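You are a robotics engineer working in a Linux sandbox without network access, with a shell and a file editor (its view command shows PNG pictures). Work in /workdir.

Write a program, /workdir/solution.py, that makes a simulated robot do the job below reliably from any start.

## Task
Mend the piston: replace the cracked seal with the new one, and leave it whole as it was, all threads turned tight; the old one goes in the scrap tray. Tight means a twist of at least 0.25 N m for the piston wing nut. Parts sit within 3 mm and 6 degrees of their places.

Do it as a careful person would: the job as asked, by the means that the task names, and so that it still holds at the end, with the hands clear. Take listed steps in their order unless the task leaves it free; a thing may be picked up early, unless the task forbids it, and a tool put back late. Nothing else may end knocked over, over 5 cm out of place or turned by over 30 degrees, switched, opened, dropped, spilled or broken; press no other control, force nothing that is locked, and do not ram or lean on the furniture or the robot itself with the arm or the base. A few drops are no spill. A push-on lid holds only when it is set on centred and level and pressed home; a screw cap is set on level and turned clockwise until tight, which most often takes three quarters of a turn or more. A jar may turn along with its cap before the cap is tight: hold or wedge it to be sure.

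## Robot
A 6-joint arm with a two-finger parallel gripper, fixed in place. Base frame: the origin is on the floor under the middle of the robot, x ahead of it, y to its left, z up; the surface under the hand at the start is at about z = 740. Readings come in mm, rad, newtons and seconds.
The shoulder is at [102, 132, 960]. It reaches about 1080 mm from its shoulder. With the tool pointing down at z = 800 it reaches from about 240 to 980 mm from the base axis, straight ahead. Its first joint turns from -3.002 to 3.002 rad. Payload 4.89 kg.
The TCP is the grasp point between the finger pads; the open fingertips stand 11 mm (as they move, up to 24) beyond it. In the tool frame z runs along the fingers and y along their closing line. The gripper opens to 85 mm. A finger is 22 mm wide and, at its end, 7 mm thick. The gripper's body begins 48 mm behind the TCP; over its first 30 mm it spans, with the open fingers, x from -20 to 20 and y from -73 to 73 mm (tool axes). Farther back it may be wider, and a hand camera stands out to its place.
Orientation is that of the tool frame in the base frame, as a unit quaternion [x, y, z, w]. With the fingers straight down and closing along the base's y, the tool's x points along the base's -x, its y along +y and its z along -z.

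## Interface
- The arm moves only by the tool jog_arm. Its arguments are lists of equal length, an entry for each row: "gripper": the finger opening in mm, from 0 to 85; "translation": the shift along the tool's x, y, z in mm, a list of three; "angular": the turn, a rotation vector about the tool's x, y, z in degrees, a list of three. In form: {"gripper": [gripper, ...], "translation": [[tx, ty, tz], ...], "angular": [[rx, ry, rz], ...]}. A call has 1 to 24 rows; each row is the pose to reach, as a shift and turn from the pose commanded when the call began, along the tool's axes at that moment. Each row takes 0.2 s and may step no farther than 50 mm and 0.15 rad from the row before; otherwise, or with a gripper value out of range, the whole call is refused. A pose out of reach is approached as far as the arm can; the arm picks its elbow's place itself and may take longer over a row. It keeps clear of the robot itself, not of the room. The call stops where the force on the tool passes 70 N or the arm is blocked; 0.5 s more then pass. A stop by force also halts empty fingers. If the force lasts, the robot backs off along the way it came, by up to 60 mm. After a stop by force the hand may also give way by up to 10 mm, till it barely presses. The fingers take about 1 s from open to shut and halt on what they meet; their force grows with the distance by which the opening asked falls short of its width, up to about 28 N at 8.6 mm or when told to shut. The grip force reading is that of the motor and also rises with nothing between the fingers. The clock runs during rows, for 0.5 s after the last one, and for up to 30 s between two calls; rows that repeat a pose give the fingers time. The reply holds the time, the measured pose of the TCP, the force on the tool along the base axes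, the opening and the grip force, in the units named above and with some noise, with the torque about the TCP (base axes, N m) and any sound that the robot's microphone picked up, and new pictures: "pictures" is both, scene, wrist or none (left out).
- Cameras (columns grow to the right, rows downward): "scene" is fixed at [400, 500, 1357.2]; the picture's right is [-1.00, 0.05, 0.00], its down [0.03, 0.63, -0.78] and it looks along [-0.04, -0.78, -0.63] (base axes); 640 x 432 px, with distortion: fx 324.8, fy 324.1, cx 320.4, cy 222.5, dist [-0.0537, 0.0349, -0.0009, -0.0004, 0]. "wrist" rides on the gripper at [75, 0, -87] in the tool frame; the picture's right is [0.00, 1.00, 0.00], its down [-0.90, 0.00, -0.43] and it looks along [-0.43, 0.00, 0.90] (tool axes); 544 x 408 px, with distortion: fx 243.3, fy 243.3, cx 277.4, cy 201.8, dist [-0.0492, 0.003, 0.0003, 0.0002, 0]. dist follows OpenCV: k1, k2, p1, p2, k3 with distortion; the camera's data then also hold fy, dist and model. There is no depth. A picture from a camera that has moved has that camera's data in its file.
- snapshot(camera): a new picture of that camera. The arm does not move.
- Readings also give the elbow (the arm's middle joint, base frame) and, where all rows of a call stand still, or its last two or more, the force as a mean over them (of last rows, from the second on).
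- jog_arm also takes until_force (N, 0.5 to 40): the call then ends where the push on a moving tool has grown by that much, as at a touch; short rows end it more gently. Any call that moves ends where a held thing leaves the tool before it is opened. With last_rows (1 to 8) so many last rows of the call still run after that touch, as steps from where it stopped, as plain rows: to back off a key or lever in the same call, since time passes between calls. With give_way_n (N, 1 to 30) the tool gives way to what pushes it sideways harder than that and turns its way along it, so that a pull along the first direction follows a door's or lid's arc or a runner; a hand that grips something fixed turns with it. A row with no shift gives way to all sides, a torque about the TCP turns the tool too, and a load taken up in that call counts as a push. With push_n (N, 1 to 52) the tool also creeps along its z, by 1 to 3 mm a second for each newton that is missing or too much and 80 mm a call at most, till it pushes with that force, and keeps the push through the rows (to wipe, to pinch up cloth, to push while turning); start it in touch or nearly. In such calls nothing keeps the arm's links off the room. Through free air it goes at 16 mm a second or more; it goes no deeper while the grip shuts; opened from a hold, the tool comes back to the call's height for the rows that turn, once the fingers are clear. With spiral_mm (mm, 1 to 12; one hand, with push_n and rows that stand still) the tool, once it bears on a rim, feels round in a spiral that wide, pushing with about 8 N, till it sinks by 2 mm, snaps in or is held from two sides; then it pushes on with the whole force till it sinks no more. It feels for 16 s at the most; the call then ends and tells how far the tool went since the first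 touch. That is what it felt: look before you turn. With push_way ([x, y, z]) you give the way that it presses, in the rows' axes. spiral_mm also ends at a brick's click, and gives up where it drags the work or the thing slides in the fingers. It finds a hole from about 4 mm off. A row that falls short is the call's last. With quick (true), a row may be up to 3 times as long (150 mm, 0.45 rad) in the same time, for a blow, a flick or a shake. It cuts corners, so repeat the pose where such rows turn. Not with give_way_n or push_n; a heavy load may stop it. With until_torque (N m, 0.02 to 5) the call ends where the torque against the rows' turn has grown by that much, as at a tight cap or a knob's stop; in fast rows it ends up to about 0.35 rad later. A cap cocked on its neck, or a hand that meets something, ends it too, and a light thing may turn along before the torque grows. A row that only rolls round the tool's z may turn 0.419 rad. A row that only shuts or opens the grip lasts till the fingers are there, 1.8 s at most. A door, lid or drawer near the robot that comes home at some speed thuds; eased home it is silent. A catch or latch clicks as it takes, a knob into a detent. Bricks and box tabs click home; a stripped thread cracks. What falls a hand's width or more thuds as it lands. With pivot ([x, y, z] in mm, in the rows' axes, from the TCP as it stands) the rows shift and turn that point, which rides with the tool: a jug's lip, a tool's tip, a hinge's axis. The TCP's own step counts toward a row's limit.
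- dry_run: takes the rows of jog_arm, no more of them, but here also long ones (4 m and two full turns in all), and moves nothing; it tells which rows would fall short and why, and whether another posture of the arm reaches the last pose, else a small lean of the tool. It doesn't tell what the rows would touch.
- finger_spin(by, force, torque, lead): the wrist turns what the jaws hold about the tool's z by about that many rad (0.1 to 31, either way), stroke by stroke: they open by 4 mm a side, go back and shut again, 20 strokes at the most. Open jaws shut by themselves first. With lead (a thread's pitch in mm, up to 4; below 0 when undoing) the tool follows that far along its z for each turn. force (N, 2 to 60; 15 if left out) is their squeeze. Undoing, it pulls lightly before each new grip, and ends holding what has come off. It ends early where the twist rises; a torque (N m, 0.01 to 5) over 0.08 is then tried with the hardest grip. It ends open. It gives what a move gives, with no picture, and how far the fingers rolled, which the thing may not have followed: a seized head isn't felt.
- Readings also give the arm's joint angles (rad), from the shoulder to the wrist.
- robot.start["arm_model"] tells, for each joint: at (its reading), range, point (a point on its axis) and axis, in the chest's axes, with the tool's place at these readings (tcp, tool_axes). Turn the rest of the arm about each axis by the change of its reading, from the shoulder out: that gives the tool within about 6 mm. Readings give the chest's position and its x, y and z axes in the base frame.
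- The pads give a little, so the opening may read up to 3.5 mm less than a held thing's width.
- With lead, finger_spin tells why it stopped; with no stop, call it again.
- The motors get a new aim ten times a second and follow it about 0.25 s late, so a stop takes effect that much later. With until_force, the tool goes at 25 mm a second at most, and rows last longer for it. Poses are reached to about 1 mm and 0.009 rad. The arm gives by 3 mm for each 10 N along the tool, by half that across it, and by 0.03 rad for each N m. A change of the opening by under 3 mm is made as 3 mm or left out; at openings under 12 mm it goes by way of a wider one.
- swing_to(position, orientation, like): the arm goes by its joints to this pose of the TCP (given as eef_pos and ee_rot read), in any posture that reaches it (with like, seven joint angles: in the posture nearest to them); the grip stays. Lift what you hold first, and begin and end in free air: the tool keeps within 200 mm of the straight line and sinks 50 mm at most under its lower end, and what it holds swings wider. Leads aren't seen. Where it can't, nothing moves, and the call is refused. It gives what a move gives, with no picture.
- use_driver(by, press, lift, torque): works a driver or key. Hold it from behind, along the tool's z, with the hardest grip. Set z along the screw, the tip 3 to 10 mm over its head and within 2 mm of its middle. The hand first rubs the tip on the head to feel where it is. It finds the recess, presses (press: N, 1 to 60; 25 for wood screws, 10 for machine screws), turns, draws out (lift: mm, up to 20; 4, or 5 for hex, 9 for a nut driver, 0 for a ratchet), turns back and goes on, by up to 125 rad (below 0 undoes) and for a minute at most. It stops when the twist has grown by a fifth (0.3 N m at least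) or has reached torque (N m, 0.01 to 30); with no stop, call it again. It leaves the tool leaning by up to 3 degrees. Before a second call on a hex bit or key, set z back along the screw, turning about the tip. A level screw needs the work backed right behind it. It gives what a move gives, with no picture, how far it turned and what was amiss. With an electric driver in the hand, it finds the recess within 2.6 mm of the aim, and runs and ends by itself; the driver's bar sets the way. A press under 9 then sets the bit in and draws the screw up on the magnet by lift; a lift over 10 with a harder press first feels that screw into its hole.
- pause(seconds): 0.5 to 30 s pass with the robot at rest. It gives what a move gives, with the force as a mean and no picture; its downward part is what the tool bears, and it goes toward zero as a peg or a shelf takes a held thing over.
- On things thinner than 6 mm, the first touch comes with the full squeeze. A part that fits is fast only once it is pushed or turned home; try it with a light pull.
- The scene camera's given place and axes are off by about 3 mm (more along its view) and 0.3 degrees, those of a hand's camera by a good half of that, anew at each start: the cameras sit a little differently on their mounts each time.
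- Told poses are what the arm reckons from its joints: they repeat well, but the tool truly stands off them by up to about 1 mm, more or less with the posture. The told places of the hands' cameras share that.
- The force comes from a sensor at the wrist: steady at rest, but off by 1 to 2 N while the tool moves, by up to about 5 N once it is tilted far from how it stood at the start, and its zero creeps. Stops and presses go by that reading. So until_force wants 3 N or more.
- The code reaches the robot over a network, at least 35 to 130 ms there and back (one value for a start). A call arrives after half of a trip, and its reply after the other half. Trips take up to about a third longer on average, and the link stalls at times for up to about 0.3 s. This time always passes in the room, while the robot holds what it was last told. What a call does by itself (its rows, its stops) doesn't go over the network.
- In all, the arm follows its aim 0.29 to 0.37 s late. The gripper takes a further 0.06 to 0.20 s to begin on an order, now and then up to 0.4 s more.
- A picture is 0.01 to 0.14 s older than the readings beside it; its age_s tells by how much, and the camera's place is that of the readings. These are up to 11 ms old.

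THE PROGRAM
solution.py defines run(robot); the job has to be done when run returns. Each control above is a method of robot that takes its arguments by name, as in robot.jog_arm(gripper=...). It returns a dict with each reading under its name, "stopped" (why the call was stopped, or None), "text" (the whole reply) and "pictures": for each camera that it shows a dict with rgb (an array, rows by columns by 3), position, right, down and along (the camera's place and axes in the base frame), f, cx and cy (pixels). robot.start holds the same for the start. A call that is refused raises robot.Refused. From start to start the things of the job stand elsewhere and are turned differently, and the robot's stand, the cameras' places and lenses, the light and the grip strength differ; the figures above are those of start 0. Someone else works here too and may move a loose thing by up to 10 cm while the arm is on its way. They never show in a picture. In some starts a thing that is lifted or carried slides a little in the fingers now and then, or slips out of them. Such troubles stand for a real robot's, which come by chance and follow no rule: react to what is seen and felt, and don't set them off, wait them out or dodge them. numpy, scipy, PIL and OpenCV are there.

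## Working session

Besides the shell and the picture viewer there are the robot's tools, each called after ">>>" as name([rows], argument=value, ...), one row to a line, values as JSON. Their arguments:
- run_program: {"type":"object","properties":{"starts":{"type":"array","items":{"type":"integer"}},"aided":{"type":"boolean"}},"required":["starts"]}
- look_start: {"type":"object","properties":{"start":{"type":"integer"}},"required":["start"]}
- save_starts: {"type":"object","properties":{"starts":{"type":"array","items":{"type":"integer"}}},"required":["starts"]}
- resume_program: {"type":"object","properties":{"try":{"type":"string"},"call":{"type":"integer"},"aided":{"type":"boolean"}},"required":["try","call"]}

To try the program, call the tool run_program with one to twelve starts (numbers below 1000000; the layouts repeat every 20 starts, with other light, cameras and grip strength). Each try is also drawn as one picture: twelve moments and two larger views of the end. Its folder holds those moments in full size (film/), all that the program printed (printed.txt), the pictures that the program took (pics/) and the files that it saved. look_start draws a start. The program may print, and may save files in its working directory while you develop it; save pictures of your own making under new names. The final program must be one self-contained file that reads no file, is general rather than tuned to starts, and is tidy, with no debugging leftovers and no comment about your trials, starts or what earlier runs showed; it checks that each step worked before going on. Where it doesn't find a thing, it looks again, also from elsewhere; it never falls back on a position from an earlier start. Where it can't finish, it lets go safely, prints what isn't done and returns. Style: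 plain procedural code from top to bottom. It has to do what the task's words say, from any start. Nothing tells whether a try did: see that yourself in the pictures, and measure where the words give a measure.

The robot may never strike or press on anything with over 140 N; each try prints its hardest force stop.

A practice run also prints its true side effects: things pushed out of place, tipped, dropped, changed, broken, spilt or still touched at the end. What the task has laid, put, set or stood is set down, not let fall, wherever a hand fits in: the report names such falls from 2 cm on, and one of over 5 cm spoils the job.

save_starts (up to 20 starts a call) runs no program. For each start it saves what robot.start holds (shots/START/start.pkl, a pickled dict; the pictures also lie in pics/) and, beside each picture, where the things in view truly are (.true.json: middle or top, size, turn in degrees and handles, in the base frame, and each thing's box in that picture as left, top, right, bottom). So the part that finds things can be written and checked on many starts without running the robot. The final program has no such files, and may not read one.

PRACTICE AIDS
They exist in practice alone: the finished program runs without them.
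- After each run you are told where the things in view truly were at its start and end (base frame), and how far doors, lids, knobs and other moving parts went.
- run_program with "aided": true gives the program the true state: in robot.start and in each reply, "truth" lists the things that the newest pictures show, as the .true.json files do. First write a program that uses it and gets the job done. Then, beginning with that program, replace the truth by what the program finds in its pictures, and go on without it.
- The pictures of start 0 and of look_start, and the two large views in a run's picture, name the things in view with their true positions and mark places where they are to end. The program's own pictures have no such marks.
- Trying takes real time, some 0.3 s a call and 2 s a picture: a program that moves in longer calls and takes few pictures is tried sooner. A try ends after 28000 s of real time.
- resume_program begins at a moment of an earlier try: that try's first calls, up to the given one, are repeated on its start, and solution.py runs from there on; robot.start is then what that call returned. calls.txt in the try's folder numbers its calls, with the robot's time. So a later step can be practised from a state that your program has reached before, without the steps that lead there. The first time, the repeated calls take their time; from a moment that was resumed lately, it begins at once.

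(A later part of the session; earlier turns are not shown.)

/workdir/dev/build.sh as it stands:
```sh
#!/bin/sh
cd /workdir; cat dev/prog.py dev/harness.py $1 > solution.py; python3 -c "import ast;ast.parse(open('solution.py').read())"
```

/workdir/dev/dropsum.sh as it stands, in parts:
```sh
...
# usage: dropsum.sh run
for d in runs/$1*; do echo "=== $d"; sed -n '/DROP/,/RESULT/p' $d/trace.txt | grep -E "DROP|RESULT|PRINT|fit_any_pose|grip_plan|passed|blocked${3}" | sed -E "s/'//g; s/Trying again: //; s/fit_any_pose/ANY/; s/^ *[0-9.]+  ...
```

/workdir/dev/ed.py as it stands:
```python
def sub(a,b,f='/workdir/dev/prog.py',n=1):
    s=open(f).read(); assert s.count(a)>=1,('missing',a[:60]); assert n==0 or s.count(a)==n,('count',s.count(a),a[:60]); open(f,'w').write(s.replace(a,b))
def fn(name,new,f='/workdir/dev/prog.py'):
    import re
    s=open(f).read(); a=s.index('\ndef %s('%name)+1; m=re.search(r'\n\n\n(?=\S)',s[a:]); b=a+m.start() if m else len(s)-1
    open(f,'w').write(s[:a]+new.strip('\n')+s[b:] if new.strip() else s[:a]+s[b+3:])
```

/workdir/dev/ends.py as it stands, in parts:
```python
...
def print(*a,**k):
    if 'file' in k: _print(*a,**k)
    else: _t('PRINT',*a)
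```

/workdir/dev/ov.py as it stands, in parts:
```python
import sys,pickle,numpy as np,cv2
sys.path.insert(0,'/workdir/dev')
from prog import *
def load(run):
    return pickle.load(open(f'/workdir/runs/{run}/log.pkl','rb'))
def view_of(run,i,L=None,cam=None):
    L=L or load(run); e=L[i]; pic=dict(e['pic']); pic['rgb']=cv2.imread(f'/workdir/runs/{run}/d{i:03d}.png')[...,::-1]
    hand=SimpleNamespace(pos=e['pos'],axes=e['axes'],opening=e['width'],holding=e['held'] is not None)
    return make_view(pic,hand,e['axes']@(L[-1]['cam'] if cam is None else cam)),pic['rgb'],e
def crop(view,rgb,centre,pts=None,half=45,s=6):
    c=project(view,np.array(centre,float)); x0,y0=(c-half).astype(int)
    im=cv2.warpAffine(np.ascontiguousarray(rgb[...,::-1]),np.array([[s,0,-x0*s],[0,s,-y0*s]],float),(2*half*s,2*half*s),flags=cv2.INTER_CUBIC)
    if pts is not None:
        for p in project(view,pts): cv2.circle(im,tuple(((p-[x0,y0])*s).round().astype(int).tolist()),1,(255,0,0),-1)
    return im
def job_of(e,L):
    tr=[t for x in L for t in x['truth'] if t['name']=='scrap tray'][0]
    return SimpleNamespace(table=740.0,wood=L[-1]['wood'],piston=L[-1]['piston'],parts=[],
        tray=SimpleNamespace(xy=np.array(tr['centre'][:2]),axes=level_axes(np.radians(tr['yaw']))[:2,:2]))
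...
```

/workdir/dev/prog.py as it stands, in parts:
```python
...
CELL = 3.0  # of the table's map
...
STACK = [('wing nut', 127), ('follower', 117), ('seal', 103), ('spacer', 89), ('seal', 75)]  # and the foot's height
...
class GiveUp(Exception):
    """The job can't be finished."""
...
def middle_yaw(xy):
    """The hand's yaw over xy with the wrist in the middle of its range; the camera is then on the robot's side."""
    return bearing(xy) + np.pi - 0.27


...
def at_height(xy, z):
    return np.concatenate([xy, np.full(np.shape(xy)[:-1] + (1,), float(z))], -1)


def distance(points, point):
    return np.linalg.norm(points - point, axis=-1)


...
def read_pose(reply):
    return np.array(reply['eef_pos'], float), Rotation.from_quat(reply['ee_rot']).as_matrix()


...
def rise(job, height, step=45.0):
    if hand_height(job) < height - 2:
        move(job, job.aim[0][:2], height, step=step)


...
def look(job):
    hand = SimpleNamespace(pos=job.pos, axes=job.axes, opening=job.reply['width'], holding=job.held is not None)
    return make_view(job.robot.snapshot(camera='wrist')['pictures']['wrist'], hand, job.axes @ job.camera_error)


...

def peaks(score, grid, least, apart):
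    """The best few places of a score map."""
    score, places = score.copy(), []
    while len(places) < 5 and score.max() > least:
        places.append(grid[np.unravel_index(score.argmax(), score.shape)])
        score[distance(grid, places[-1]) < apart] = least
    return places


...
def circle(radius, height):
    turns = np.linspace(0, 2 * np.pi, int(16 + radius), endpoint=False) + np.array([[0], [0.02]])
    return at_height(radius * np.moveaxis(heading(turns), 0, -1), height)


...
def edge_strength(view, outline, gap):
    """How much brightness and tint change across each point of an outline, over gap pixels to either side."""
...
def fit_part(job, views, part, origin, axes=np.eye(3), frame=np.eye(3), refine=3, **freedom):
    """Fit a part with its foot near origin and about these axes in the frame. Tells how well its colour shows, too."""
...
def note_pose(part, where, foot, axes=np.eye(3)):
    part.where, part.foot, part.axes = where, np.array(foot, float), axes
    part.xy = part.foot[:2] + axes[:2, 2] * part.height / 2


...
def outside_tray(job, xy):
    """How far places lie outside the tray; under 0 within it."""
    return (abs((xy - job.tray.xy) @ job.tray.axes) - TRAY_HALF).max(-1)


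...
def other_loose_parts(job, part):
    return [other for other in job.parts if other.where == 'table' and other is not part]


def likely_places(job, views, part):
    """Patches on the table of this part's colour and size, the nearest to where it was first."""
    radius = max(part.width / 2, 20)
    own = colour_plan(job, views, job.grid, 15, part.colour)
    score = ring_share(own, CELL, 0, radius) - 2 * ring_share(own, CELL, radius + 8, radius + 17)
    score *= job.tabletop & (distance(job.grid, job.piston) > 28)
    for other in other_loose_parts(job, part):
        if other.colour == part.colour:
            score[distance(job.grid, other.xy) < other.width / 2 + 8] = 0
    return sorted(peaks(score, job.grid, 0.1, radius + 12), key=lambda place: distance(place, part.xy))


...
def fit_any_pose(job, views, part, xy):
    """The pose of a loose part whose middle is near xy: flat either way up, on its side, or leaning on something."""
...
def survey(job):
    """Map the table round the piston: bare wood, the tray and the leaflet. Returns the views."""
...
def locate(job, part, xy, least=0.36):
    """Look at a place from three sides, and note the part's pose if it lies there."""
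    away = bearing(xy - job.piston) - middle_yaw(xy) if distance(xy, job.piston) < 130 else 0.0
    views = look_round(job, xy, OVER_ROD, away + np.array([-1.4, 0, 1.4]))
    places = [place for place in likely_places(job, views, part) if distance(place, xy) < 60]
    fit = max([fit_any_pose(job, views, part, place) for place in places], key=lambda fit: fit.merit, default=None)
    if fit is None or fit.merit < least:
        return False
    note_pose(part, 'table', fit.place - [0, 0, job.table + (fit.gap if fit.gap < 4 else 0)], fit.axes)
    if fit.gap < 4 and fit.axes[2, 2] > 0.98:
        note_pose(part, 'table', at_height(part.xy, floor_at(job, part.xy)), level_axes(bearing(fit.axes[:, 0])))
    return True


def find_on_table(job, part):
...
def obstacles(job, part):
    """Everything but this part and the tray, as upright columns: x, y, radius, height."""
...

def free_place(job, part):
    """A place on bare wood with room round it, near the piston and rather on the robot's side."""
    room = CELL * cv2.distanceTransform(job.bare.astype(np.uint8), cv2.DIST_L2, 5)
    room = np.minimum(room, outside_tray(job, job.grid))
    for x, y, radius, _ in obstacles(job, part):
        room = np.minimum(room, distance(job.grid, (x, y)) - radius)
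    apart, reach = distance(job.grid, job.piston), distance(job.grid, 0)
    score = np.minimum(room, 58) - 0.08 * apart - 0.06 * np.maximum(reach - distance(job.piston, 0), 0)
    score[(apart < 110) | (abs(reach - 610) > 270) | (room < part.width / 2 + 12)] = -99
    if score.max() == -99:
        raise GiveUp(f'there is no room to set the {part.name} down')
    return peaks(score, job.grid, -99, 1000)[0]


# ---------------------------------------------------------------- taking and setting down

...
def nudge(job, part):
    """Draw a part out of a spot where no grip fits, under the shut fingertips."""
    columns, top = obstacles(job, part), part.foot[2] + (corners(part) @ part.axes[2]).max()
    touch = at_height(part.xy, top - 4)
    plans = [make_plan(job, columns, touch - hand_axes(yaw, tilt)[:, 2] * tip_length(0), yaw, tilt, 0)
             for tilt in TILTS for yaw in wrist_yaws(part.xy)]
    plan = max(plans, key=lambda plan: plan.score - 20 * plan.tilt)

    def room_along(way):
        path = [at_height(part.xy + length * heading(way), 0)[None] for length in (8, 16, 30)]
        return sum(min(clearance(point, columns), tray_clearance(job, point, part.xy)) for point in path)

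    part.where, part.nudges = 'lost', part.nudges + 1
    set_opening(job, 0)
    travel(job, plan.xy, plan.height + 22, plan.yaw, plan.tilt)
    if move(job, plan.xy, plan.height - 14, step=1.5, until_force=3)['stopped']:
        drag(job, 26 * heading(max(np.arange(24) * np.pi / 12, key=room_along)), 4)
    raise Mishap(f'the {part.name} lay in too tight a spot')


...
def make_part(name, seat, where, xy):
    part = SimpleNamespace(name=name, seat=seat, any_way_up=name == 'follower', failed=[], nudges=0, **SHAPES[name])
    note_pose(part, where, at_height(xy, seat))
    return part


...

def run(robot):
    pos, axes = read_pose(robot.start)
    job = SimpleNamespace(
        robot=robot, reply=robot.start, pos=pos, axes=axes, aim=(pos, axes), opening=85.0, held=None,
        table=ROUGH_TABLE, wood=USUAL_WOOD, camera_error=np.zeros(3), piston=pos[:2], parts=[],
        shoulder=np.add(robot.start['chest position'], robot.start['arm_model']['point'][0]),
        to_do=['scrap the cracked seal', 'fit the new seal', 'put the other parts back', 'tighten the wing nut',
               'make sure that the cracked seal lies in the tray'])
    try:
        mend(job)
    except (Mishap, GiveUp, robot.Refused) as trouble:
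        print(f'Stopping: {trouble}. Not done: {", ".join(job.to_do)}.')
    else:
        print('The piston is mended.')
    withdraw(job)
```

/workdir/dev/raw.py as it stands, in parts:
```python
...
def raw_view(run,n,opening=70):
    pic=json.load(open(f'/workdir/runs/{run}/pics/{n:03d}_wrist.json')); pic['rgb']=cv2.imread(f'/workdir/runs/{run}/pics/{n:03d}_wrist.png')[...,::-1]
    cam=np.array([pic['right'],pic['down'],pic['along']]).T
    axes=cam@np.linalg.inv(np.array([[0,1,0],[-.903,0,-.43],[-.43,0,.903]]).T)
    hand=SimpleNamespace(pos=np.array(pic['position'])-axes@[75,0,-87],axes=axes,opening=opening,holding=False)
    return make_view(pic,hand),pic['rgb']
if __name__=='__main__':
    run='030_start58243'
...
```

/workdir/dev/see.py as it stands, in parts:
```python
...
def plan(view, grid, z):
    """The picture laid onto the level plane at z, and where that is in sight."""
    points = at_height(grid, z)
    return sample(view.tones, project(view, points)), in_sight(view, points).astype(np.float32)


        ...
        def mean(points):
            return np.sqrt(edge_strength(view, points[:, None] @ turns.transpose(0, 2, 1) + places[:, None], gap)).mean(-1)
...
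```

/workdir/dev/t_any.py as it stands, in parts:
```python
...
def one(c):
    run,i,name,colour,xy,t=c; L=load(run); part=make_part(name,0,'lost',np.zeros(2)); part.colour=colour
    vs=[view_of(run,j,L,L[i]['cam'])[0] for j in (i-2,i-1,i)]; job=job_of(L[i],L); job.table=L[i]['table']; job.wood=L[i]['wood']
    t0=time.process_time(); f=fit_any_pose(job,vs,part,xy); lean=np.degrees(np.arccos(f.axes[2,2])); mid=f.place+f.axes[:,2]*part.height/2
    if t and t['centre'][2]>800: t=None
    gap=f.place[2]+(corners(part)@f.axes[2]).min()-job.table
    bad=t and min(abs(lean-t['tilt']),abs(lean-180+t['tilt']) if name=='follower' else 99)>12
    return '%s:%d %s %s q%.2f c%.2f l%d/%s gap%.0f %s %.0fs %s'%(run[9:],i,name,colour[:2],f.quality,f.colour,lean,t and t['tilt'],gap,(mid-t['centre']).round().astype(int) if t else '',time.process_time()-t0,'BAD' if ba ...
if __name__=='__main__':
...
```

```bash
cd /workdir; cat > dev/t_ends.py <<'E'
import sys,glob,os; sys.path.insert(0,'/workdir/dev')
from ov import *
F=np.diag([1.,-1,-1])
def cases():
    for d in sorted(glob.glob('/workdir/runs/04[0-9]_*')):
        if not os.path.exists(d+'/log.pkl'): continue
        run=os.path.basename(d); L=load(run)
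        for i,e in enumerate(L):
            if 'close' in e and abs(e['close']['axis'][2])<0.5: yield run,i,L,e['close']
if __name__=='__main__':
    ims=[]
    for run,i,L,c in cases():
        v,rgb,e=view_of(run,i,L); mid=c['foot']+c['axes'][:,2]*12+[0,0,e['table']]
        top=c['axis']@(v.position-mid)>0
        im=cv2.resize(crop(v,rgb,mid,half=62,s=2),(230,230)); cv2.putText(im,'%s:%d %s'%(run[9:],i,'TOP' if top else 'bottom'),(2,14),0,0.5,(0,255,255),1); ims.append(im)
    ims+=[ims[0]*0]*(-len(ims)%6)
    cv2.imwrite('/workdir/a.png',np.vstack([np.hstack(ims[i:i+6]) for i in range(0,len(ims),6)]))
E
python3 dev/t_ends.py; for x in "207 9[345]" "207 7[456]" "58243 3[345]" "58243 2[45]" "58243 6[12]"; do set -- $x; echo == $x; grep -E " p$2 " runs/040_start$1/trace.txt | grep -v likely | sed -E 's/^ *[0-9.]+ //' | cut -c1-170; done
```

```text
== 207 9[345]
c456 p93 fit_any_pose spacer [557.51, -139.81] q 0.44 m 0.62 lean 91 ERR ([-0.53, 0.63, -0.64], 90)
c456 p93 CASE 90 agree 0.99
c456 p93 grip_plan spacer w46 yaw 4.3 tilt 0.00 level -1.58 room 20.0 h 34.2
c457 p93 set_opening 58 58.0 [-0.4, 0.3, -0.2]
c460 p94 grip_plan spacer w46 yaw 4.3 tilt 0.00 level 1.56 room 20.0 h 34.2
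c461 p94 set_opening 58 58.0 [-0.8, 0.4, 0.5]
c465 p95 grip_plan spacer w46 yaw 4.3 tilt 0.00 level 1.56 room 20.0 h 34.2
c466 p95 set_opening 58 58.0 [-0.3, 0.4, 0.2]
c471 p95 set_opening 6 6.1 [-0.4, 0.0, 0.5]
c472 p95 set_opening 58 58.3 [-0.4, 0.1, 0.5]
c472 p95 MISHAP the fingers did not close on the spacer
c474 p95 set_opening 70 70.5 [-0.6, 0.3, -0.3]
== 207 7[456]
c379 p74 fit_any_pose spacer [488.51, -154.81] q 0.48 m 0.64 lean 90 ERR ([-0.5, 0.2, -1.65], 90)
c379 p74 CASE 90 agree 0.98
c379 p74 grip_plan spacer w46 yaw 5.5 tilt 0.00 level -1.57 room 20.0 h 34.2
c380 p74 set_opening 58 58.0 [-0.3, 0.4, -0.1]
c383 p75 grip_plan spacer w46 yaw 2.5 tilt 0.00 level -1.57 room 19.4 h 34.2
c384 p75 set_opening 58 58.0 [-0.1, -0.2, 0.4]
c388 p76 grip_plan spacer w46 yaw 2.5 tilt 0.00 level -1.57 room 19.4 h 34.2
c389 p76 set_opening 58.0 58.0 [-0.3, 0.0, 0.5]
c394 p76 set_opening 6 45.5 [-0.5, -0.2, 0.9]
c394 p76 note_hold spacer 45.5 hang 11.54 level -1.57 False
c396 p76    jog rise<park [486.3, -152.0, 925.6] [-0.5, 0.1, -0.1] -0.01 7.2 stopped in row 3: the held thing left the tool; the commande []
c396 p76 MISHAP the spacer slipped out of the fingers
c397 p76 set_opening 70 70.5 [-0.2, -0.1, -0.1]
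== 58243 3[345]
c190 p34 fit_any_pose spacer [470.76, -305.67] q 0.56 m 0.74 lean 0 ERR ([0.17, -0.94, -0.96], 0)
c190 p34 CASE 0 agree 1.0
c190 p34 grip_plan spacer w46 yaw 3.1 tilt 0.70 level -2.44 room 19.2 h 24.8
c191 p34 set_opening 58 58.0 [-0.5, 0.5, -0.1]
c195 p35 grip_plan spacer w46 yaw 3.1 tilt 0.70 level -2.44 room 19.2 h 24.8
c196 p35 set_opening 58.0 58.0 [-1.6, 0.8, 0.0]
c203 p35 set_opening 32.0 31.9 [-1.7, 0.9, 0.2]
c204 p35 set_opening 58 58.0 [-1.7, 0.8, -0.1]
c204 p35 MISHAP the fingers did not close on the spacer
c206 p35 set_opening 70 69.9 [-1.3, 0.6, -0.7]
== 58243 2[45]
c153 p24 fit_any_pose spacer [470.76, -302.67] q 0.56 m 0.74 lean 0 ERR ([0.0, -0.42, -0.85], 0)
c153 p24 CASE 0 agree 1.0
c153 p24 grip_plan spacer w46 yaw 3.3 tilt 0.70 level -2.44 room 20.0 h 24.8
c154 p24 set_opening 58 58.0 [-0.2, 0.5, -0.4]
c158 p25 grip_plan spacer w46 yaw 3.3 tilt 0.70 level -2.44 room 20.0 h 24.8
c159 p25 set_opening 58 58.0 [-1.6, 0.8, -0.6]
c166 p25 set_opening 32.0 44.5 [-1.9, 0.9, -0.7]
c166 p25 note_hold spacer 44.5 hang 4.27 level -2.44 False
c168 p25    jog rise<park [464.4, -304.3, 925.9] [-1.2, 0.6, -0.6] -0.06 31.9 stopped in row 3: the held thing left the tool; the commande []
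c168 p25 MISHAP the spacer slipped out of the fingers
c169 p25 set_opening 70 69.9 [-1.5, 1.1, -0.9]
== 58243 6[12]
c311 p61 fit_any_pose spacer [461.76, -296.67] q 0.6 m 0.78 lean 179 ERR ([-0.26, -0.04, -0.52], 180)
c311 p61 CASE 180 agree 1.0
c311 p61 grip_plan spacer w46 yaw 3.1 tilt 0.70 level -2.45 room 18.8 h 24.8
c312 p61 set_opening 58 58.7 [-0.7, 0.5, -0.4]
c316 p62 grip_plan spacer w46 yaw 3.1 tilt 0.70 level -2.45 room 18.8 h 24.8
c317 p62 set_opening 58.0 58.7 [-1.2, 1.3, -0.2]
c324 p62 set_opening 32.0 44.5 [-1.4, 1.1, 0.4]
c324 p62 note_hold spacer 44.5 hang 4.18 level -2.45 False
c326 p62    jog rise<park [454.7, -294.0, 925.8] [-1.2, 0.9, -0.3] -0.05 31.5 stopped in row 3: the held thing left the tool; the commande []
c326 p62 MISHAP the spacer slipped out of the fingers
c327 p62 set_opening 70 70.9 [-1.6, 0.8, -0.9]
```

View /workdir/a.png

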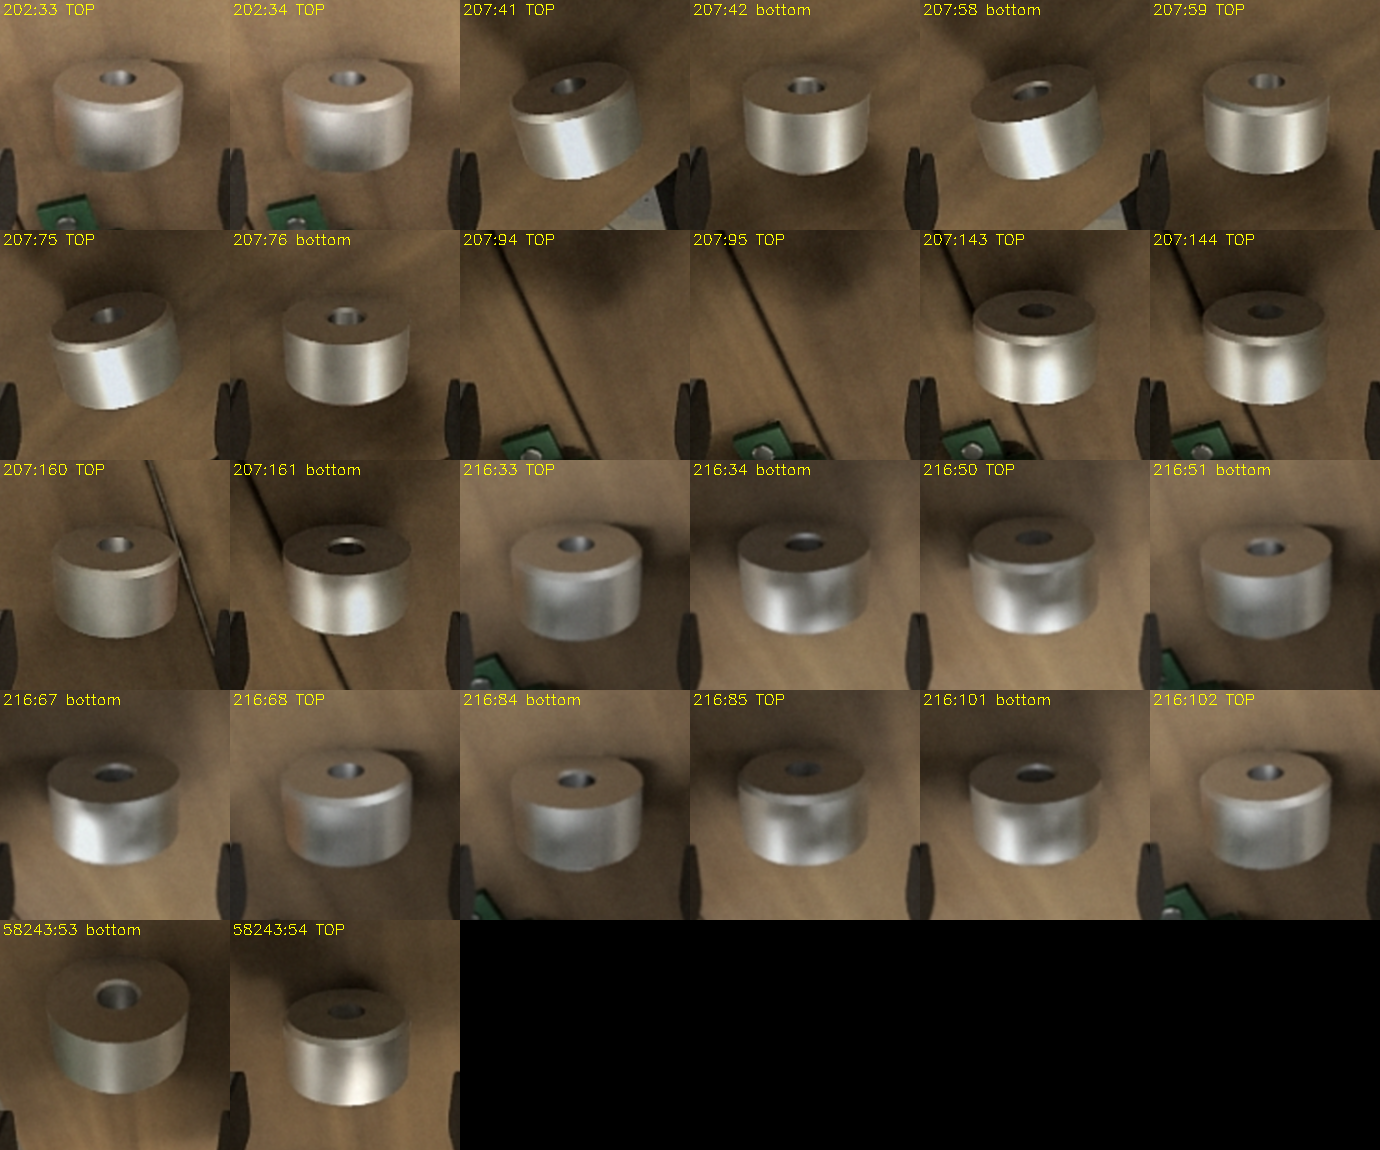

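```bash
cd /workdir; cat > dev/t_ends2.py <<'E'
import sys; sys.path.insert(0,'/workdir/dev')
from t_ends import *
from multiprocessing import Pool
def one(x):
    run,i,L,c=x; v,rgb,e=view_of(run,i,L); job=job_of(e,L); job.table=e['table']; job.wood=e['wood']
    part=make_part('spacer',0,'lost',np.zeros(2)); foot=c['foot']+[0,0,job.table]; ax=c['axes']
    H=[(foot,ax),(foot+ax[:,2]*24,ax@F)]
    if ax[:,2]@c['axis']<0: H=H[::-1]
    top=c['axis']@(v.position-foot)>0; out=[]
    for fr in (dict(x=(4,1),y=(4,1),rz=(.15,.075)),dict(x=(4,1),y=(4,1),z=(1,1),rz=(.15,.075))):
        f=[fit_part(job,[v],part,o,a,**fr) for o,a in H]; out.append('%.3f %+.3f'%(f[0].quality,f[0].quality-f[1].quality))
    return '%s:%d %s '%(run[9:],i,'TOP' if top else 'bot')+' | '.join(out)
if __name__=='__main__':
    cv2.setNumThreads(1); print('\n'.join(Pool(2).map(one,list(cases()),1)))
E
python3 dev/t_ends2.py
```

```text
202:33 TOP 0.212 +0.042 | 0.212 +0.037
202:34 TOP 0.206 +0.027 | 0.211 +0.033
207:41 TOP 0.334 +0.022 | 0.348 +0.037
207:42 bot 0.345 +0.141 | 0.364 +0.136
207:58 bot 0.338 +0.088 | 0.357 +0.083
207:59 TOP 0.308 -0.003 | 0.322 +0.009
207:75 TOP 0.319 +0.047 | 0.340 +0.069
207:76 bot 0.341 +0.134 | 0.354 +0.123
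207:94 TOP 0.067 +0.006 | 0.068 +0.002
207:95 TOP 0.061 +0.012 | 0.055 +0.003
207:143 TOP 0.381 +0.046 | 0.386 +0.048
207:144 TOP 0.354 +0.036 | 0.360 +0.032
207:160 TOP 0.310 +0.017 | 0.327 +0.033
207:161 bot 0.380 +0.099 | 0.399 +0.095
216:33 TOP 0.275 -0.003 | 0.282 +0.000
216:34 bot 0.291 +0.058 | 0.315 +0.067
216:50 TOP 0.198 -0.021 | 0.204 -0.019
216:51 bot 0.230 +0.019 | 0.241 +0.029
216:67 bot 0.288 +0.030 | 0.314 +0.045
216:68 TOP 0.272 -0.013 | 0.272 -0.014
216:84 bot 0.296 +0.085 | 0.303 +0.087
216:85 TOP 0.250 +0.018 | 0.259 +0.020
216:101 bot 0.282 +0.036 | 0.316 +0.062
216:102 TOP 0.245 -0.018 | 0.252 -0.016
58243:53 bot 0.238 +0.042 | 0.247 +0.050
58243:54 TOP 0.147 -0.053 | 0.158 -0.047
```

```bash
cd /workdir; cat > dev/t_ends3.py <<'E'
import sys; sys.path.insert(0,'/workdir/dev')
from t_ends import *
from multiprocessing import Pool
HS=np.arange(-4,7.01,0.5)
def one(x):
    run,i,L,c=x; v,rgb,e=view_of(run,i,L); job=job_of(e,L); job.table=e['table']; job.wood=e['wood']
    part=make_part('spacer',0,'lost',np.zeros(2)); foot=c['foot']+[0,0,job.table]; ax=c['axes']
    top=c['axis']@(v.position-foot)>0
    if ax[:,2]@(v.position-foot)>0: foot,ax=foot+ax[:,2]*24,ax@F     # as if the bottom faced the camera
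    f=fit_part(job,[v],part,foot,ax,x=(4,1),y=(4,1),z=(1,1),rz=(.15,.075))
    P=[]
    for h in HS:
        o=circle(23,h)@f.axes.T+f.place; o=o[:,o[0,:,2]>f.place[2]+12]
        P.append((edge_strength(v,o,0.7)**2).mean())
    P=np.array(P); k=P.argmax()
    return top,'%s:%d %s q%.2f '%(run[9:],i,'TOP' if top else 'bot',f.quality)+' '.join('%2d'%round(99*p/P.max()) for p in P)+'  w%.1f'%(P.sum()/P.max()*.5)
if __name__=='__main__':
    cv2.setNumThreads(1); print('\n'.join(l for t,l in sorted(Pool(2).map(one,list(cases()),1))))
E
python3 dev/t_ends3.py
```

```text
multiprocessing.pool.RemoteTraceback: 
"""
Traceback (most recent call last):
  File "/workdir/dev/t_ends3.py", line 14, in one
    P.append((edge_strength(v,o,0.7)**2).mean())
              ~~~~~~~~~~~~~^^^^^^^^^
  File "/workdir/dev/prog.py", line 364, in edge_strength
    change = (sample(view.rgb, pixels + across) - sample(view.rgb, pixels - across)) / sample(view.light, pixels)
              ~~~~~~^^^^^^^^^^^^^^^^^^^^^^^^^^^
  File "/workdir/dev/prog.py", line 246, in sample
    return cv2.remap(image, pixels.astype(np.float32), None, cv2.INTER_LINEAR, borderMode=cv2.BORDER_REPLICATE)
           ~~~~~~~~~^^^^^^^^^^^^^^^^^^^^^^^^^^^^^^^^^^^^^^^^^^^^^^^^^^^^^^^^^^^^^^^^^^^^^^^^^^^^^^^^^^^^^^^^^^^
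cv2.error: OpenCV(4.12.0) /io/opencv/modules/imgproc/src/imgwarp.cpp:1821: error: (-215:Assertion failed) ((map1.type() == CV_32FC2 || map1.type() == CV_16SC2) && map2.empty()) || (map1.type() == CV_32FC1 && map2.type() == CV_32FC1) in function 'remap'

"""

The above exception was the direct cause of the following exception:

Traceback (most recent call last):
  File "/workdir/dev/t_ends3.py", line 18, in <module>
    cv2.setNumThreads(1); print('\n'.join(l for t,l in sorted(Pool(2).map(one,list(cases()),1))))
                                                              ~~~~~~~~~~~^^^^^^^^^^^^^^^^^^^^^
cv2.error: OpenCV(4.12.0) /io/opencv/modules/imgproc/src/imgwarp.cpp:1821: error: (-215:Assertion failed) ((map1.type() == CV_32FC2 || map1.type() == CV_16SC2) && map2.empty()) || (map1.type() == CV_32FC1 && map2.type() == CV_32FC1) in function 'remap'
```

```bash
cd /workdir; sed -i 's/edge_strength(v,o,0.7)/edge_strength(v,o[:,None],0.7)/' dev/t_ends3.py; python3 dev/t_ends3.py
```

```text
207:161 bot q0.40  5  6  6  6  9 32 75 99 78 37 11  9 12 13 13 13 13 12 10 10 10 10 10  w2.5
207:42 bot q0.36  4  4  3  4  5 13 40 80 99 70 28  8  8  8  7  7  7  6  7  7  7  7  7  w2.2
207:58 bot q0.36  5  4  3  4  7 19 53 96 99 60 21  5  5  5  5  5  5  5  5  5  5  4  4  w2.2
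207:76 bot q0.35  4  4  4  3  4 13 44 86 99 66 26  7  8  8  8  7  6  6  6  6  5  5  6  w2.2
216:101 bot q0.32  6  7  5  7 13 23 40 68 96 99 71 34 13 10 11 13 15 17 19 18 17 16 14  w3.2
216:34 bot q0.31  5  4  4  7 17 40 76 99 86 45 15  5  7  9 10 12 13 15 16 16 15 13 11  w2.7
216:51 bot q0.24 14 24 43 69 90 99 90 75 57 40 29 23 19 20 23 25 26 24 24 25 26 26 26  w4.6
216:67 bot q0.31  3  4  4  5  9 22 50 85 99 77 38 13 12 15 17 18 18 18 17 16 15 13 11  w2.9
216:84 bot q0.30  4  4  6 15 35 66 94 99 73 36 17 14 16 16 17 19 20 19 18 18 19 20 19  w3.4
58243:53 bot q0.25 29 22 15  9 10 12 14 17 22 23 26 30 40 44 45 47 42 41 48 61 81 99 90  w4.4
202:33 TOP q0.17 12 19 31 53 79 99 93 60 31 27 36 40 33 22 15 15 16 18 19 19 19 19 20  w4.0
202:34 TOP q0.18  6  8 13 26 48 80 99 81 45 22 15 25 33 30 20 15 12 13 15 16 18 17 18  w3.4
207:143 TOP q0.34 17 19 26 37 59 86 99 91 64 40 32 31 28 19 15 17 16 16 16 17 17 16 15  w4.0
207:144 TOP q0.33 10 15 23 40 69 99 99 68 38 35 40 35 25 15 11 13 15 16 17 17 17 16 15  w3.8
207:160 TOP q0.29 18 36 68 99 91 53 26 25 38 44 35 20  9  7  6  6  6  7  8  8  9  9  9  w3.2
207:41 TOP q0.31 44 68 91 95 94 99 89 69 55 54 50 38 28 18 14 11  9 10 10 10 11 12 11  w5.0
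207:59 TOP q0.31  9 11 15 32 61 92 99 76 48 36 44 54 57 42 22 10 13 12 11 11 13 13 13  w4.0
207:75 TOP q0.27 18 33 57 89 99 76 35 17 30 47 47 30 15  7  5  5  6  6  6  6  6  6  5  w3.3
207:94 TOP q0.07 67 80 92 96 85 83 73 73 91 95 93 96 99 95 80 67 61 51 55 63 68 76 80  w9.2
207:95 TOP q0.05 63 58 57 56 65 68 76 84 97 90 82 93 99 92 83 91 94 90 81 78 92 99 85  w9.5
216:102 TOP q0.27 84 99 80 44 21 20 31 42 43 35 25 18 16 17 18 18 19 20 20 18 17 17 18  w3.7
216:33 TOP q0.28 67 96 99 69 35 16 21 34 42 39 29 20 15 15 16 17 17 17 17 18 19 19 18  w3.8
216:50 TOP q0.22  8 12 18 27 38 56 78 99 94 68 37 20 21 30 31 23 15 11 11 11 12 12 13  w3.8
216:68 TOP q0.29 77 99 96 66 34 20 32 50 59 51 34 20 17 16 15 16 17 19 20 20 20 20 21  w4.2
216:85 TOP q0.24 42 57 75 90 97 99 91 71 52 42 38 32 24 15 11 15 19 22 24 27 28 27 25  w5.2
58243:54 TOP q0.20 89 85 91 92 96 91 89 89 93 98 99 90 80 78 79 80 80 79 80 80 73 71 68  w9.8
```

```bash
cd /workdir; cat > dev/t_park.py <<'E'
import sys,glob,os,re; sys.path.insert(0,'/workdir/dev')
from raw import *
import prog
def free2(job,part,w,cap):
    room = CELL * cv2.distanceTransform(job.bare.astype(np.uint8), cv2.DIST_L2, 5)
    room = np.minimum(room, outside_tray(job, job.grid))
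    for x, y, radius, _ in obstacles(job, part):
        room = np.minimum(room, distance(job.grid, (x, y)) - radius)
    apart, reach = distance(job.grid, job.piston), distance(job.grid, 0)
    score = np.minimum(room, 58) - 0.08 * apart - 0.06 * np.maximum(reach - distance(job.piston, 0), 0)+w*np.minimum(job.edge,cap)
    score[(apart < 110) | (abs(reach - 610) > 270) | (room < part.width / 2 + 12)] = -99
    k=np.unravel_index(score.argmax(),score.shape); return job.grid[k],job.edge[k],apart[k],room[k]
ims=[]
for s in range(100,120):
    run=os.path.basename(glob.glob('/workdir/runs/0[23][80]_start%d'%s)[0])
    ns=sorted(int(os.path.basename(p)[:3]) for p in glob.glob(f'/workdir/runs/{run}/pics/*_wrist.png'))
    V=[raw_view(run,n)[0] for n in ns[:20]]; hs=[v.hand.pos[2] for v in V]
    i=next(i for i in range(4,17) if min(hs[i:i+3])>1060); vs=V[i:i+3]
    job=SimpleNamespace(table=740.,piston=vs[0].hand.pos[:2],parts=[],reply=None)
    job.piston=np.mean([v.hand.pos[:2] for v in V[i-5:i-1] if True][:2],0)
    prog.look_round=lambda *a:vs; prog.survey(job)
    job.edge=CELL*cv2.distanceTransform(job.tabletop.astype(np.uint8),cv2.DIST_L2,5)
    new=make_part('seal',0,'table',V[i+4].hand.pos[:2]); out=[]
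    im=np.dstack([job.bare*90+job.tabletop*70]*3).astype(np.uint8).copy()
    for (w,cap),col in (((0,0),(0,0,255)),((0.2,110),(0,255,0))):
        st=[make_part(n,z,'rod',job.piston) for n,z in STACK]; job.parts=st+[new]; row=[]
        for p in st[:4]:
            xy,e,a,r=free2(job,p,w,cap); note_pose(p,'table',at_height(xy,0)); row.append('%3d/%3d/%2d'%(e,a,r))
            cv2.circle(im,tuple(((xy-job.grid[0,0])/CELL).astype(int)[::-1].tolist()),int(p.width/6),col,1)
        out.append(' '.join(row))
    print(s,' | '.join(out)); ims.append(im)
cv2.imwrite('/workdir/a.png',np.vstack([np.hstack(ims[i:i+5]) for i in range(0,20,5)]))
E
python3 dev/t_park.py
```

```text
100  96/110/60 156/110/59 147/110/58 207/114/58 | 156/110/59 102/110/60 147/110/58 207/114/58
101  87/110/60 137/110/58 156/112/58 119/110/60 | 120/110/60 156/112/58  87/110/60 144/164/58
102  90/110/60 149/110/60 150/110/59 162/112/59 | 149/110/60 150/110/59 162/111/58  94/110/60
103 147/110/59  87/110/60 153/111/58  63/166/60 | 147/110/59 153/111/58  90/110/59 201/129/58
104  90/110/60 114/110/58 157/110/60  78/157/57 | 114/110/58 102/110/60 157/110/60 136/110/58
105  96/110/58 156/110/59 168/117/58 171/110/58 | 147/110/60 168/117/58 159/111/59  87/115/58
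106  90/110/60 149/110/60 153/114/58  65/166/60 | 149/110/60 153/114/58  93/110/60 157/110/57
107  87/110/60 147/110/60  78/134/57 162/110/59 | 147/110/60 162/110/59  92/110/60 121/110/60
108  93/110/60 150/110/60 147/110/59 159/112/58 | 150/110/60 147/110/59 156/113/59  94/110/60
109 153/110/59 156/111/59  71/153/58 149/110/60 | 153/110/59 156/111/59 149/110/60 164/110/58
110  99/110/60 156/111/58 159/112/58 124/111/60 | 150/110/59 156/111/58  93/110/60 124/111/60
111 135/110/60  92/110/60 153/110/59  71/134/57 | 135/110/60 134/110/60 140/126/59  92/110/58
112  90/110/60 150/110/59 111/110/60 156/112/58 | 150/110/59 111/110/60 156/112/58  93/110/60
113  90/110/60 127/115/57 129/111/58  78/135/59 | 120/110/60 129/111/58  93/110/60 111/182/58
114 147/110/60 156/112/58  87/119/58  96/137/58 | 147/110/60 156/112/58 177/111/59  99/137/57
115  87/110/60 147/110/60 159/110/59 102/110/58 | 147/110/60 159/110/59 102/110/60 168/110/58Traceback (most recent call last):
  File "/workdir/dev/t_park.py", line 18, in <module>
    i=next(i for i in range(4,17) if min(hs[i:i+3])>1060); vs=V[i:i+3]
  File "/workdir/dev/t_park.py", line 18, in <genexpr>
    i=next(i for i in range(4,17) if min(hs[i:i+3])>1060); vs=V[i:i+3]
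                                     ~~~^^^^^^^^^^^
ValueError: min() iterable argument is empty
```

View /workdir/a.png

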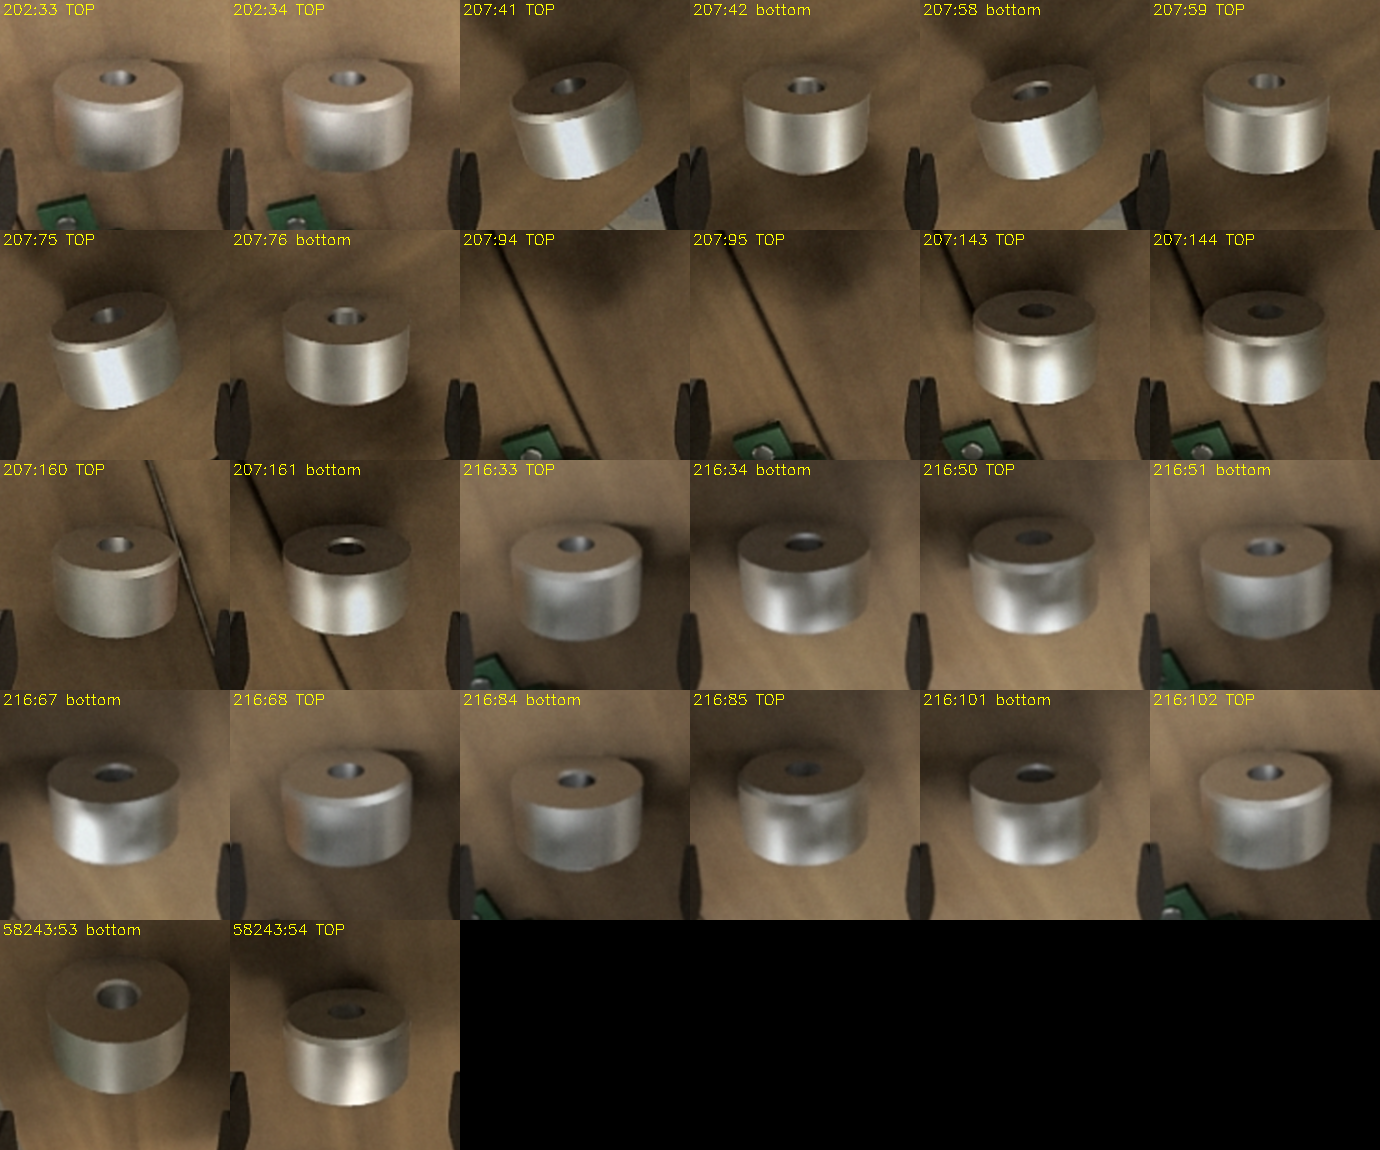

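```bash
cd /workdir; python3 - <<'E'
import sys; sys.path.insert(0,'dev')
from ed import *
fn('free_place','''
def free_place(job, part):
    """A place on bare wood with room round it, near the piston and rather on the robot's side."""
    room = np.minimum(depth_inside(job.bare), outside_tray(job, job.grid))
    for x, y, radius, _ in obstacles(job, part):
        room = np.minimum(room, distance(job.grid, (x, y)) - radius)
    apart, reach = distance(job.grid, job.piston), distance(job.grid, 0)
    score = np.minimum(room, 58) - 0.08 * apart - 0.06 * np.maximum(reach - distance(job.piston, 0), 0)
    if part.name != 'wing nut':  # what can roll is kept away from the table's edge
        score += 0.2 * np.minimum(depth_inside(job.tabletop), 120)
    score[(apart < 110) | (abs(reach - 610) > 270) | (room < part.width / 2 + 12)] = -99
    if score.max() == -99:
        raise GiveUp(f'there is no room to set the {part.name} down')
    return peaks(score, job.grid, -99, 1000)[0]
''')
sub('''def peaks(score, grid, least, apart):''','''def depth_inside(area):
    """How far each cell of the table's map lies from the border of an area."""
    return CELL * cv2.distanceTransform(area.astype(np.uint8), cv2.DIST_L2, 5)


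def peaks(score, grid, least, apart):''')
sub('''    """Patches on the table of this part's colour and size, the nearest to where it was first."""''',
    '''    """Patches on the table of this part's colour and size: the nearest first, and those where grips failed last."""''')
sub('''    return sorted(peaks(score, job.grid, 0.1, radius + 12), key=lambda place: distance(place, part.xy))
''','''    return sorted(peaks(score, job.grid, 0.1, radius + 12), key=lambda place: (
        distance(place, part.xy) + 100 * sum(distance(place, plan.xy) < 40 for plan in part.failed)))
''')
sub('''    if fit is None or fit.merit < least:
        return False
    note_pose(part, 'table', fit.place - [0, 0, job.table + (fit.gap if fit.gap < 4 else 0)], fit.axes)
''','''    if fit is None or fit.merit < least:
        return False
    middle = fit.place[:2] + fit.axes[:2, 2] * part.height / 2
    if any(distance(other.xy, middle) < 15 and fit_any_pose(job, views, other, other.xy).merit > fit.merit
           for other in other_loose_parts(job, part)):
        return False  # it is another part that lies there
    note_pose(part, 'table', fit.place - [0, 0, job.table + (fit.gap if fit.gap < 4 else 0)], fit.axes)
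''')
sub('''    part.where, part.nudges = 'lost', part.nudges + 1
''','''    part.where, part.nudges = 'lost', part.nudges + 1
''')
E
python3 - <<'E'
import sys,glob,os; sys.path.insert(0,'/workdir/dev')
from raw import *
import prog
# the failed try's own pictures: the cracked seal must not pass for the spacer, the real spacer must
run='030_start58243'; job=SimpleNamespace(table=740.,piston=np.array([600.,-200]),parts=[])
def views(*ns): prog.look_round=lambda *a:[raw_view(run,n)[0] for n in ns]
views(300,302,305); prog.survey(job)
part=make_part('spacer',0,'lost',np.array([520.,-120])); old=make_part('seal',0,'table',np.array([708.,-223])); old.colour='black'
note_pose(old,'table',[708,-223,4]); job.parts=[part,old]
for ns,xy in (((314,317,319),(705,-224)),((248,250,252),(462,-305)),((274,276,278),(525,-122))):
    views(*ns); print(ns,prog.locate(job,part,np.array(xy,float)),part.xy.round())
for s in range(100,120):
    run=os.path.basename(sorted(glob.glob('/workdir/runs/0[23][80]_start%d'%s))[0])
    ns=sorted(int(os.path.basename(p)[:3]) for p in glob.glob(f'/workdir/runs/{run}/pics/*_wrist.png'))
    V=[raw_view(run,n)[0] for n in ns[:20]]; hs=[v.hand.pos[2] for v in V]
    i=next(i for i in range(4,17) if min(hs[i:i+3])>1060)
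    job=SimpleNamespace(table=740.,parts=[],piston=np.mean([v.hand.pos[:2] for v in V[i-5:i-3]],0))
    prog.look_round=lambda *a:V[i:i+3]; prog.survey(job); edge=depth_inside(job.tabletop)
    st=[make_part(n,z,'rod',job.piston) for n,z in STACK]; job.parts=st+[make_part('seal',0,'table',V[i+4].hand.pos[:2])]; row=[]
    for p in st[:4]:
        xy=free_place(job,p); note_pose(p,'table',at_height(xy,0)); row.append('%3d/%3d'%(edge[distance(job.grid,xy)<1][0],distance(xy,job.piston)))
    print(s,*row,end=' |' if s%2==0 else '\n')
E
awk 'length>120' dev/prog.py; diff dev/prog_v4.py dev/prog.py
```

```text
(314, 317, 319) False [ 520. -120.]
(248, 250, 252) True [ 459. -305.]
(274, 276, 278) True [ 524. -120.]
100  96/110 156/110 147/110 207/114 |101  87/110 137/110 156/112 119/112
102  90/110 149/110 150/110 162/112 |103 147/110 153/111  90/110 201/129
104  90/110 114/110 157/110 136/110 |105  96/110 156/110 168/117 171/110
106  90/110 149/110 153/114 153/110 |107  87/110 147/110 162/110 119/110
108  93/110 150/110 147/110 159/112 |109 153/110 156/111 149/110 164/110
110  99/110 156/111 159/112 124/111 |111 135/110 134/110 140/126 178/159
112  90/110 150/110 156/112 114/110 |113  90/110 127/115 129/111 117/198
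114 147/110 156/112 177/111 128/112 |115  87/110 147/110 159/110 171/111
116  90/110 138/110 143/110 102/111 |117  90/110 144/110 117/110 119/110
118  90/110 156/111 144/110 137/110 |119  99/110 148/110 162/113 126/110
296a297,301
> def depth_inside(area):
>     """How far each cell of the table's map lies from the border of an area."""
>     return CELL * cv2.distanceTransform(area.astype(np.uint8), cv2.DIST_L2, 5)
> 
> 
565c570
<     """Patches on the table of this part's colour and size, the nearest to where it was first."""
---
>     """Patches on the table of this part's colour and size: the nearest first, and those where grips failed last."""
573c578,579
<     return sorted(peaks(score, job.grid, 0.1, radius + 12), key=lambda place: distance(place, part.xy))
---
>     return sorted(peaks(score, job.grid, 0.1, radius + 12), key=lambda place: (
>         distance(place, part.xy) + 100 * sum(distance(place, plan.xy) < 40 for plan in part.failed)))
662a669,672
>     middle = fit.place[:2] + fit.axes[:2, 2] * part.height / 2
>     if any(distance(other.xy, middle) < 15 and fit_any_pose(job, views, other, other.xy).merit > fit.merit
>            for other in other_loose_parts(job, part)):
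>         return False  # it is another part that lies there
804,805c814
<     room = CELL * cv2.distanceTransform(job.bare.astype(np.uint8), cv2.DIST_L2, 5)
<     room = np.minimum(room, outside_tray(job, job.grid))
---
>     room = np.minimum(depth_inside(job.bare), outside_tray(job, job.grid))
809a819,820
>     if part.name != 'wing nut':  # what can roll is kept away from the table's edge
>         score += 0.2 * np.minimum(depth_inside(job.tabletop), 120)
976a988,989
>     top = part.seat + part.height
>     highest = max(hand_height(job) - part.hang + part.height, top)  # it may have caught on the rod
979,980c992
<     top = part.seat + part.height
<     move(job, job.piston, top + 45)
---
>     move(job, job.piston, highest + 45)
982c994
<         if abs(feel_top(job, top, top, yaw, force) - top) < 1.5:
---
>         if abs(feel_top(job, top, highest, yaw, force) - top) < 1.5:
```

```bash
cd /workdir; python3 - <<'E'
import sys; sys.path.insert(0,'dev')
from ed import *
sub('''    middle = fit.place[:2] + fit.axes[:2, 2] * part.height / 2
    if any(distance(other.xy, middle) < 15 and fit_any_pose(job, views, other, other.xy).merit > fit.merit
           for other in other_loose_parts(job, part)):
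        return False  # it is another part that lies there
    note_pose(part, 'table', fit.place - [0, 0, job.table + (fit.gap if fit.gap < 4 else 0)], fit.axes)
    if fit.gap < 4 and fit.axes[2, 2] > 0.98:
''','''    middle, grounded = fit.place[:2] + fit.axes[:2, 2] * part.height / 2, fit.gap < 4
    rivals = [other for other in other_loose_parts(job, part) if grounded and distance(other.xy, middle) < 15]
    if any(fit_any_pose(job, views, other, other.xy).merit > fit.merit for other in rivals):
        return False
    note_pose(part, 'table', fit.place - [0, 0, job.table + (fit.gap if grounded else 0)], fit.axes)
    if grounded and fit.axes[2, 2] > 0.98:
''')
sub('''    """Look at a place from three sides, and note the part's pose if it lies there."""''',
    '''    """Look at a place from three sides, and note the part's pose if it is this part that lies there."""''')
src=open('dev/prog.py').read()
a=src.index("    top = part.seat + part.height\n    highest"); b=src.index("\n\n\n",a)
open('solution.py','w').write(src+'''

def tail(job,part,yaw):
'''+src[a:b]+'''
def run(robot):
    pos,axes=read_pose(robot.start)
    job=SimpleNamespace(robot=robot,reply=robot.start,pos=pos,axes=axes,aim=(pos,axes),opening=42.,held=None,table=741.,piston=np.array([750.,-200.5]))
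    part=make_part('seal',75,'hand',job.piston); part.hang=20.8; f=feel_top
    def spy(*a):
        r=f(*a); print('feel',a[2],a[4],r); return r
    globals()['feel_top']=spy
    tail(job,part,middle_yaw(job.piston)); rise(job,185); look(job); print(part.where)
''')
E
```

```text
(no output)
```

>>> resume_program(try="030_start116", call=181, aided=true)

```text
start 116: the program crashed; ended at 380 s after 14 calls; force stops 0; side effects: none; picture: runs/041_start116/film.png
truly, at the start (base frame, mm): seal middle [735.0, -87.0, 747.0], turned 72.0 degrees; piston spacer middle [750.0, -200.0, 841.0], turned -90.0 degrees; seal middle [750.0, -200.0, 850.0], turned -90.0 degrees; brass follower middle [750.0, -200.0, 862.0], turned -90.0 degrees; piston wing nut middle [750.0, -200.0, 878.0], turned -90.0 degrees; cracked seal middle [750.0, -200.0, 822.0], turned -90.0 degrees; scrap top [772.0, -376.0, 744.0], turned -114.0 degrees
truly, at the end (base frame, mm): seal middle [751.0, -201.0, 822.0], turned 73.0 degrees; piston spacer middle [819.0, -113.0, 752.0], turned -60.0 degrees; seal middle [687.0, -293.0, 747.0], turned -98.0 degrees; brass follower middle [658.0, -140.0, 745.0], turned -99.0 degrees; piston wing nut middle [643.0, -222.0, 751.0], turned -33.0 degrees; cracked seal middle [774.0, -375.0, 751.0], turned -124.0 degrees; scrap top [772.0, -376.0, 744.0], turned -114.0 degrees; scrap tray middle [772.0, -376.0, 753.0], turned -114.0 degrees; pump piston leaflet middle [1052.0, -271.0, 873.0], turned -94.0 degrees
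feel 118.59999999999998 20 0.0
feel 118.59999999999998 40 0.0
Traceback (most recent call last):
  File "solution.py", line 1194, in run
    tail(job,part,middle_yaw(job.piston)); rise(job,185); look(job); print(part.where)
    ~~~~^^^^^^^^^^^^^^^^^^^^^^^^^^^^^^^^^
  File "solution.py", line 1186, in tail
    raise Mishap(f'the {part.name} does not sit on its seat')
<run_path>.Mishap: the seal does not sit on its seat
```

```bash
cd /workdir; cp dev/prog.py solution.py; cp dev/prog.py dev/prog_v5.py
```

```text
(no output)
```

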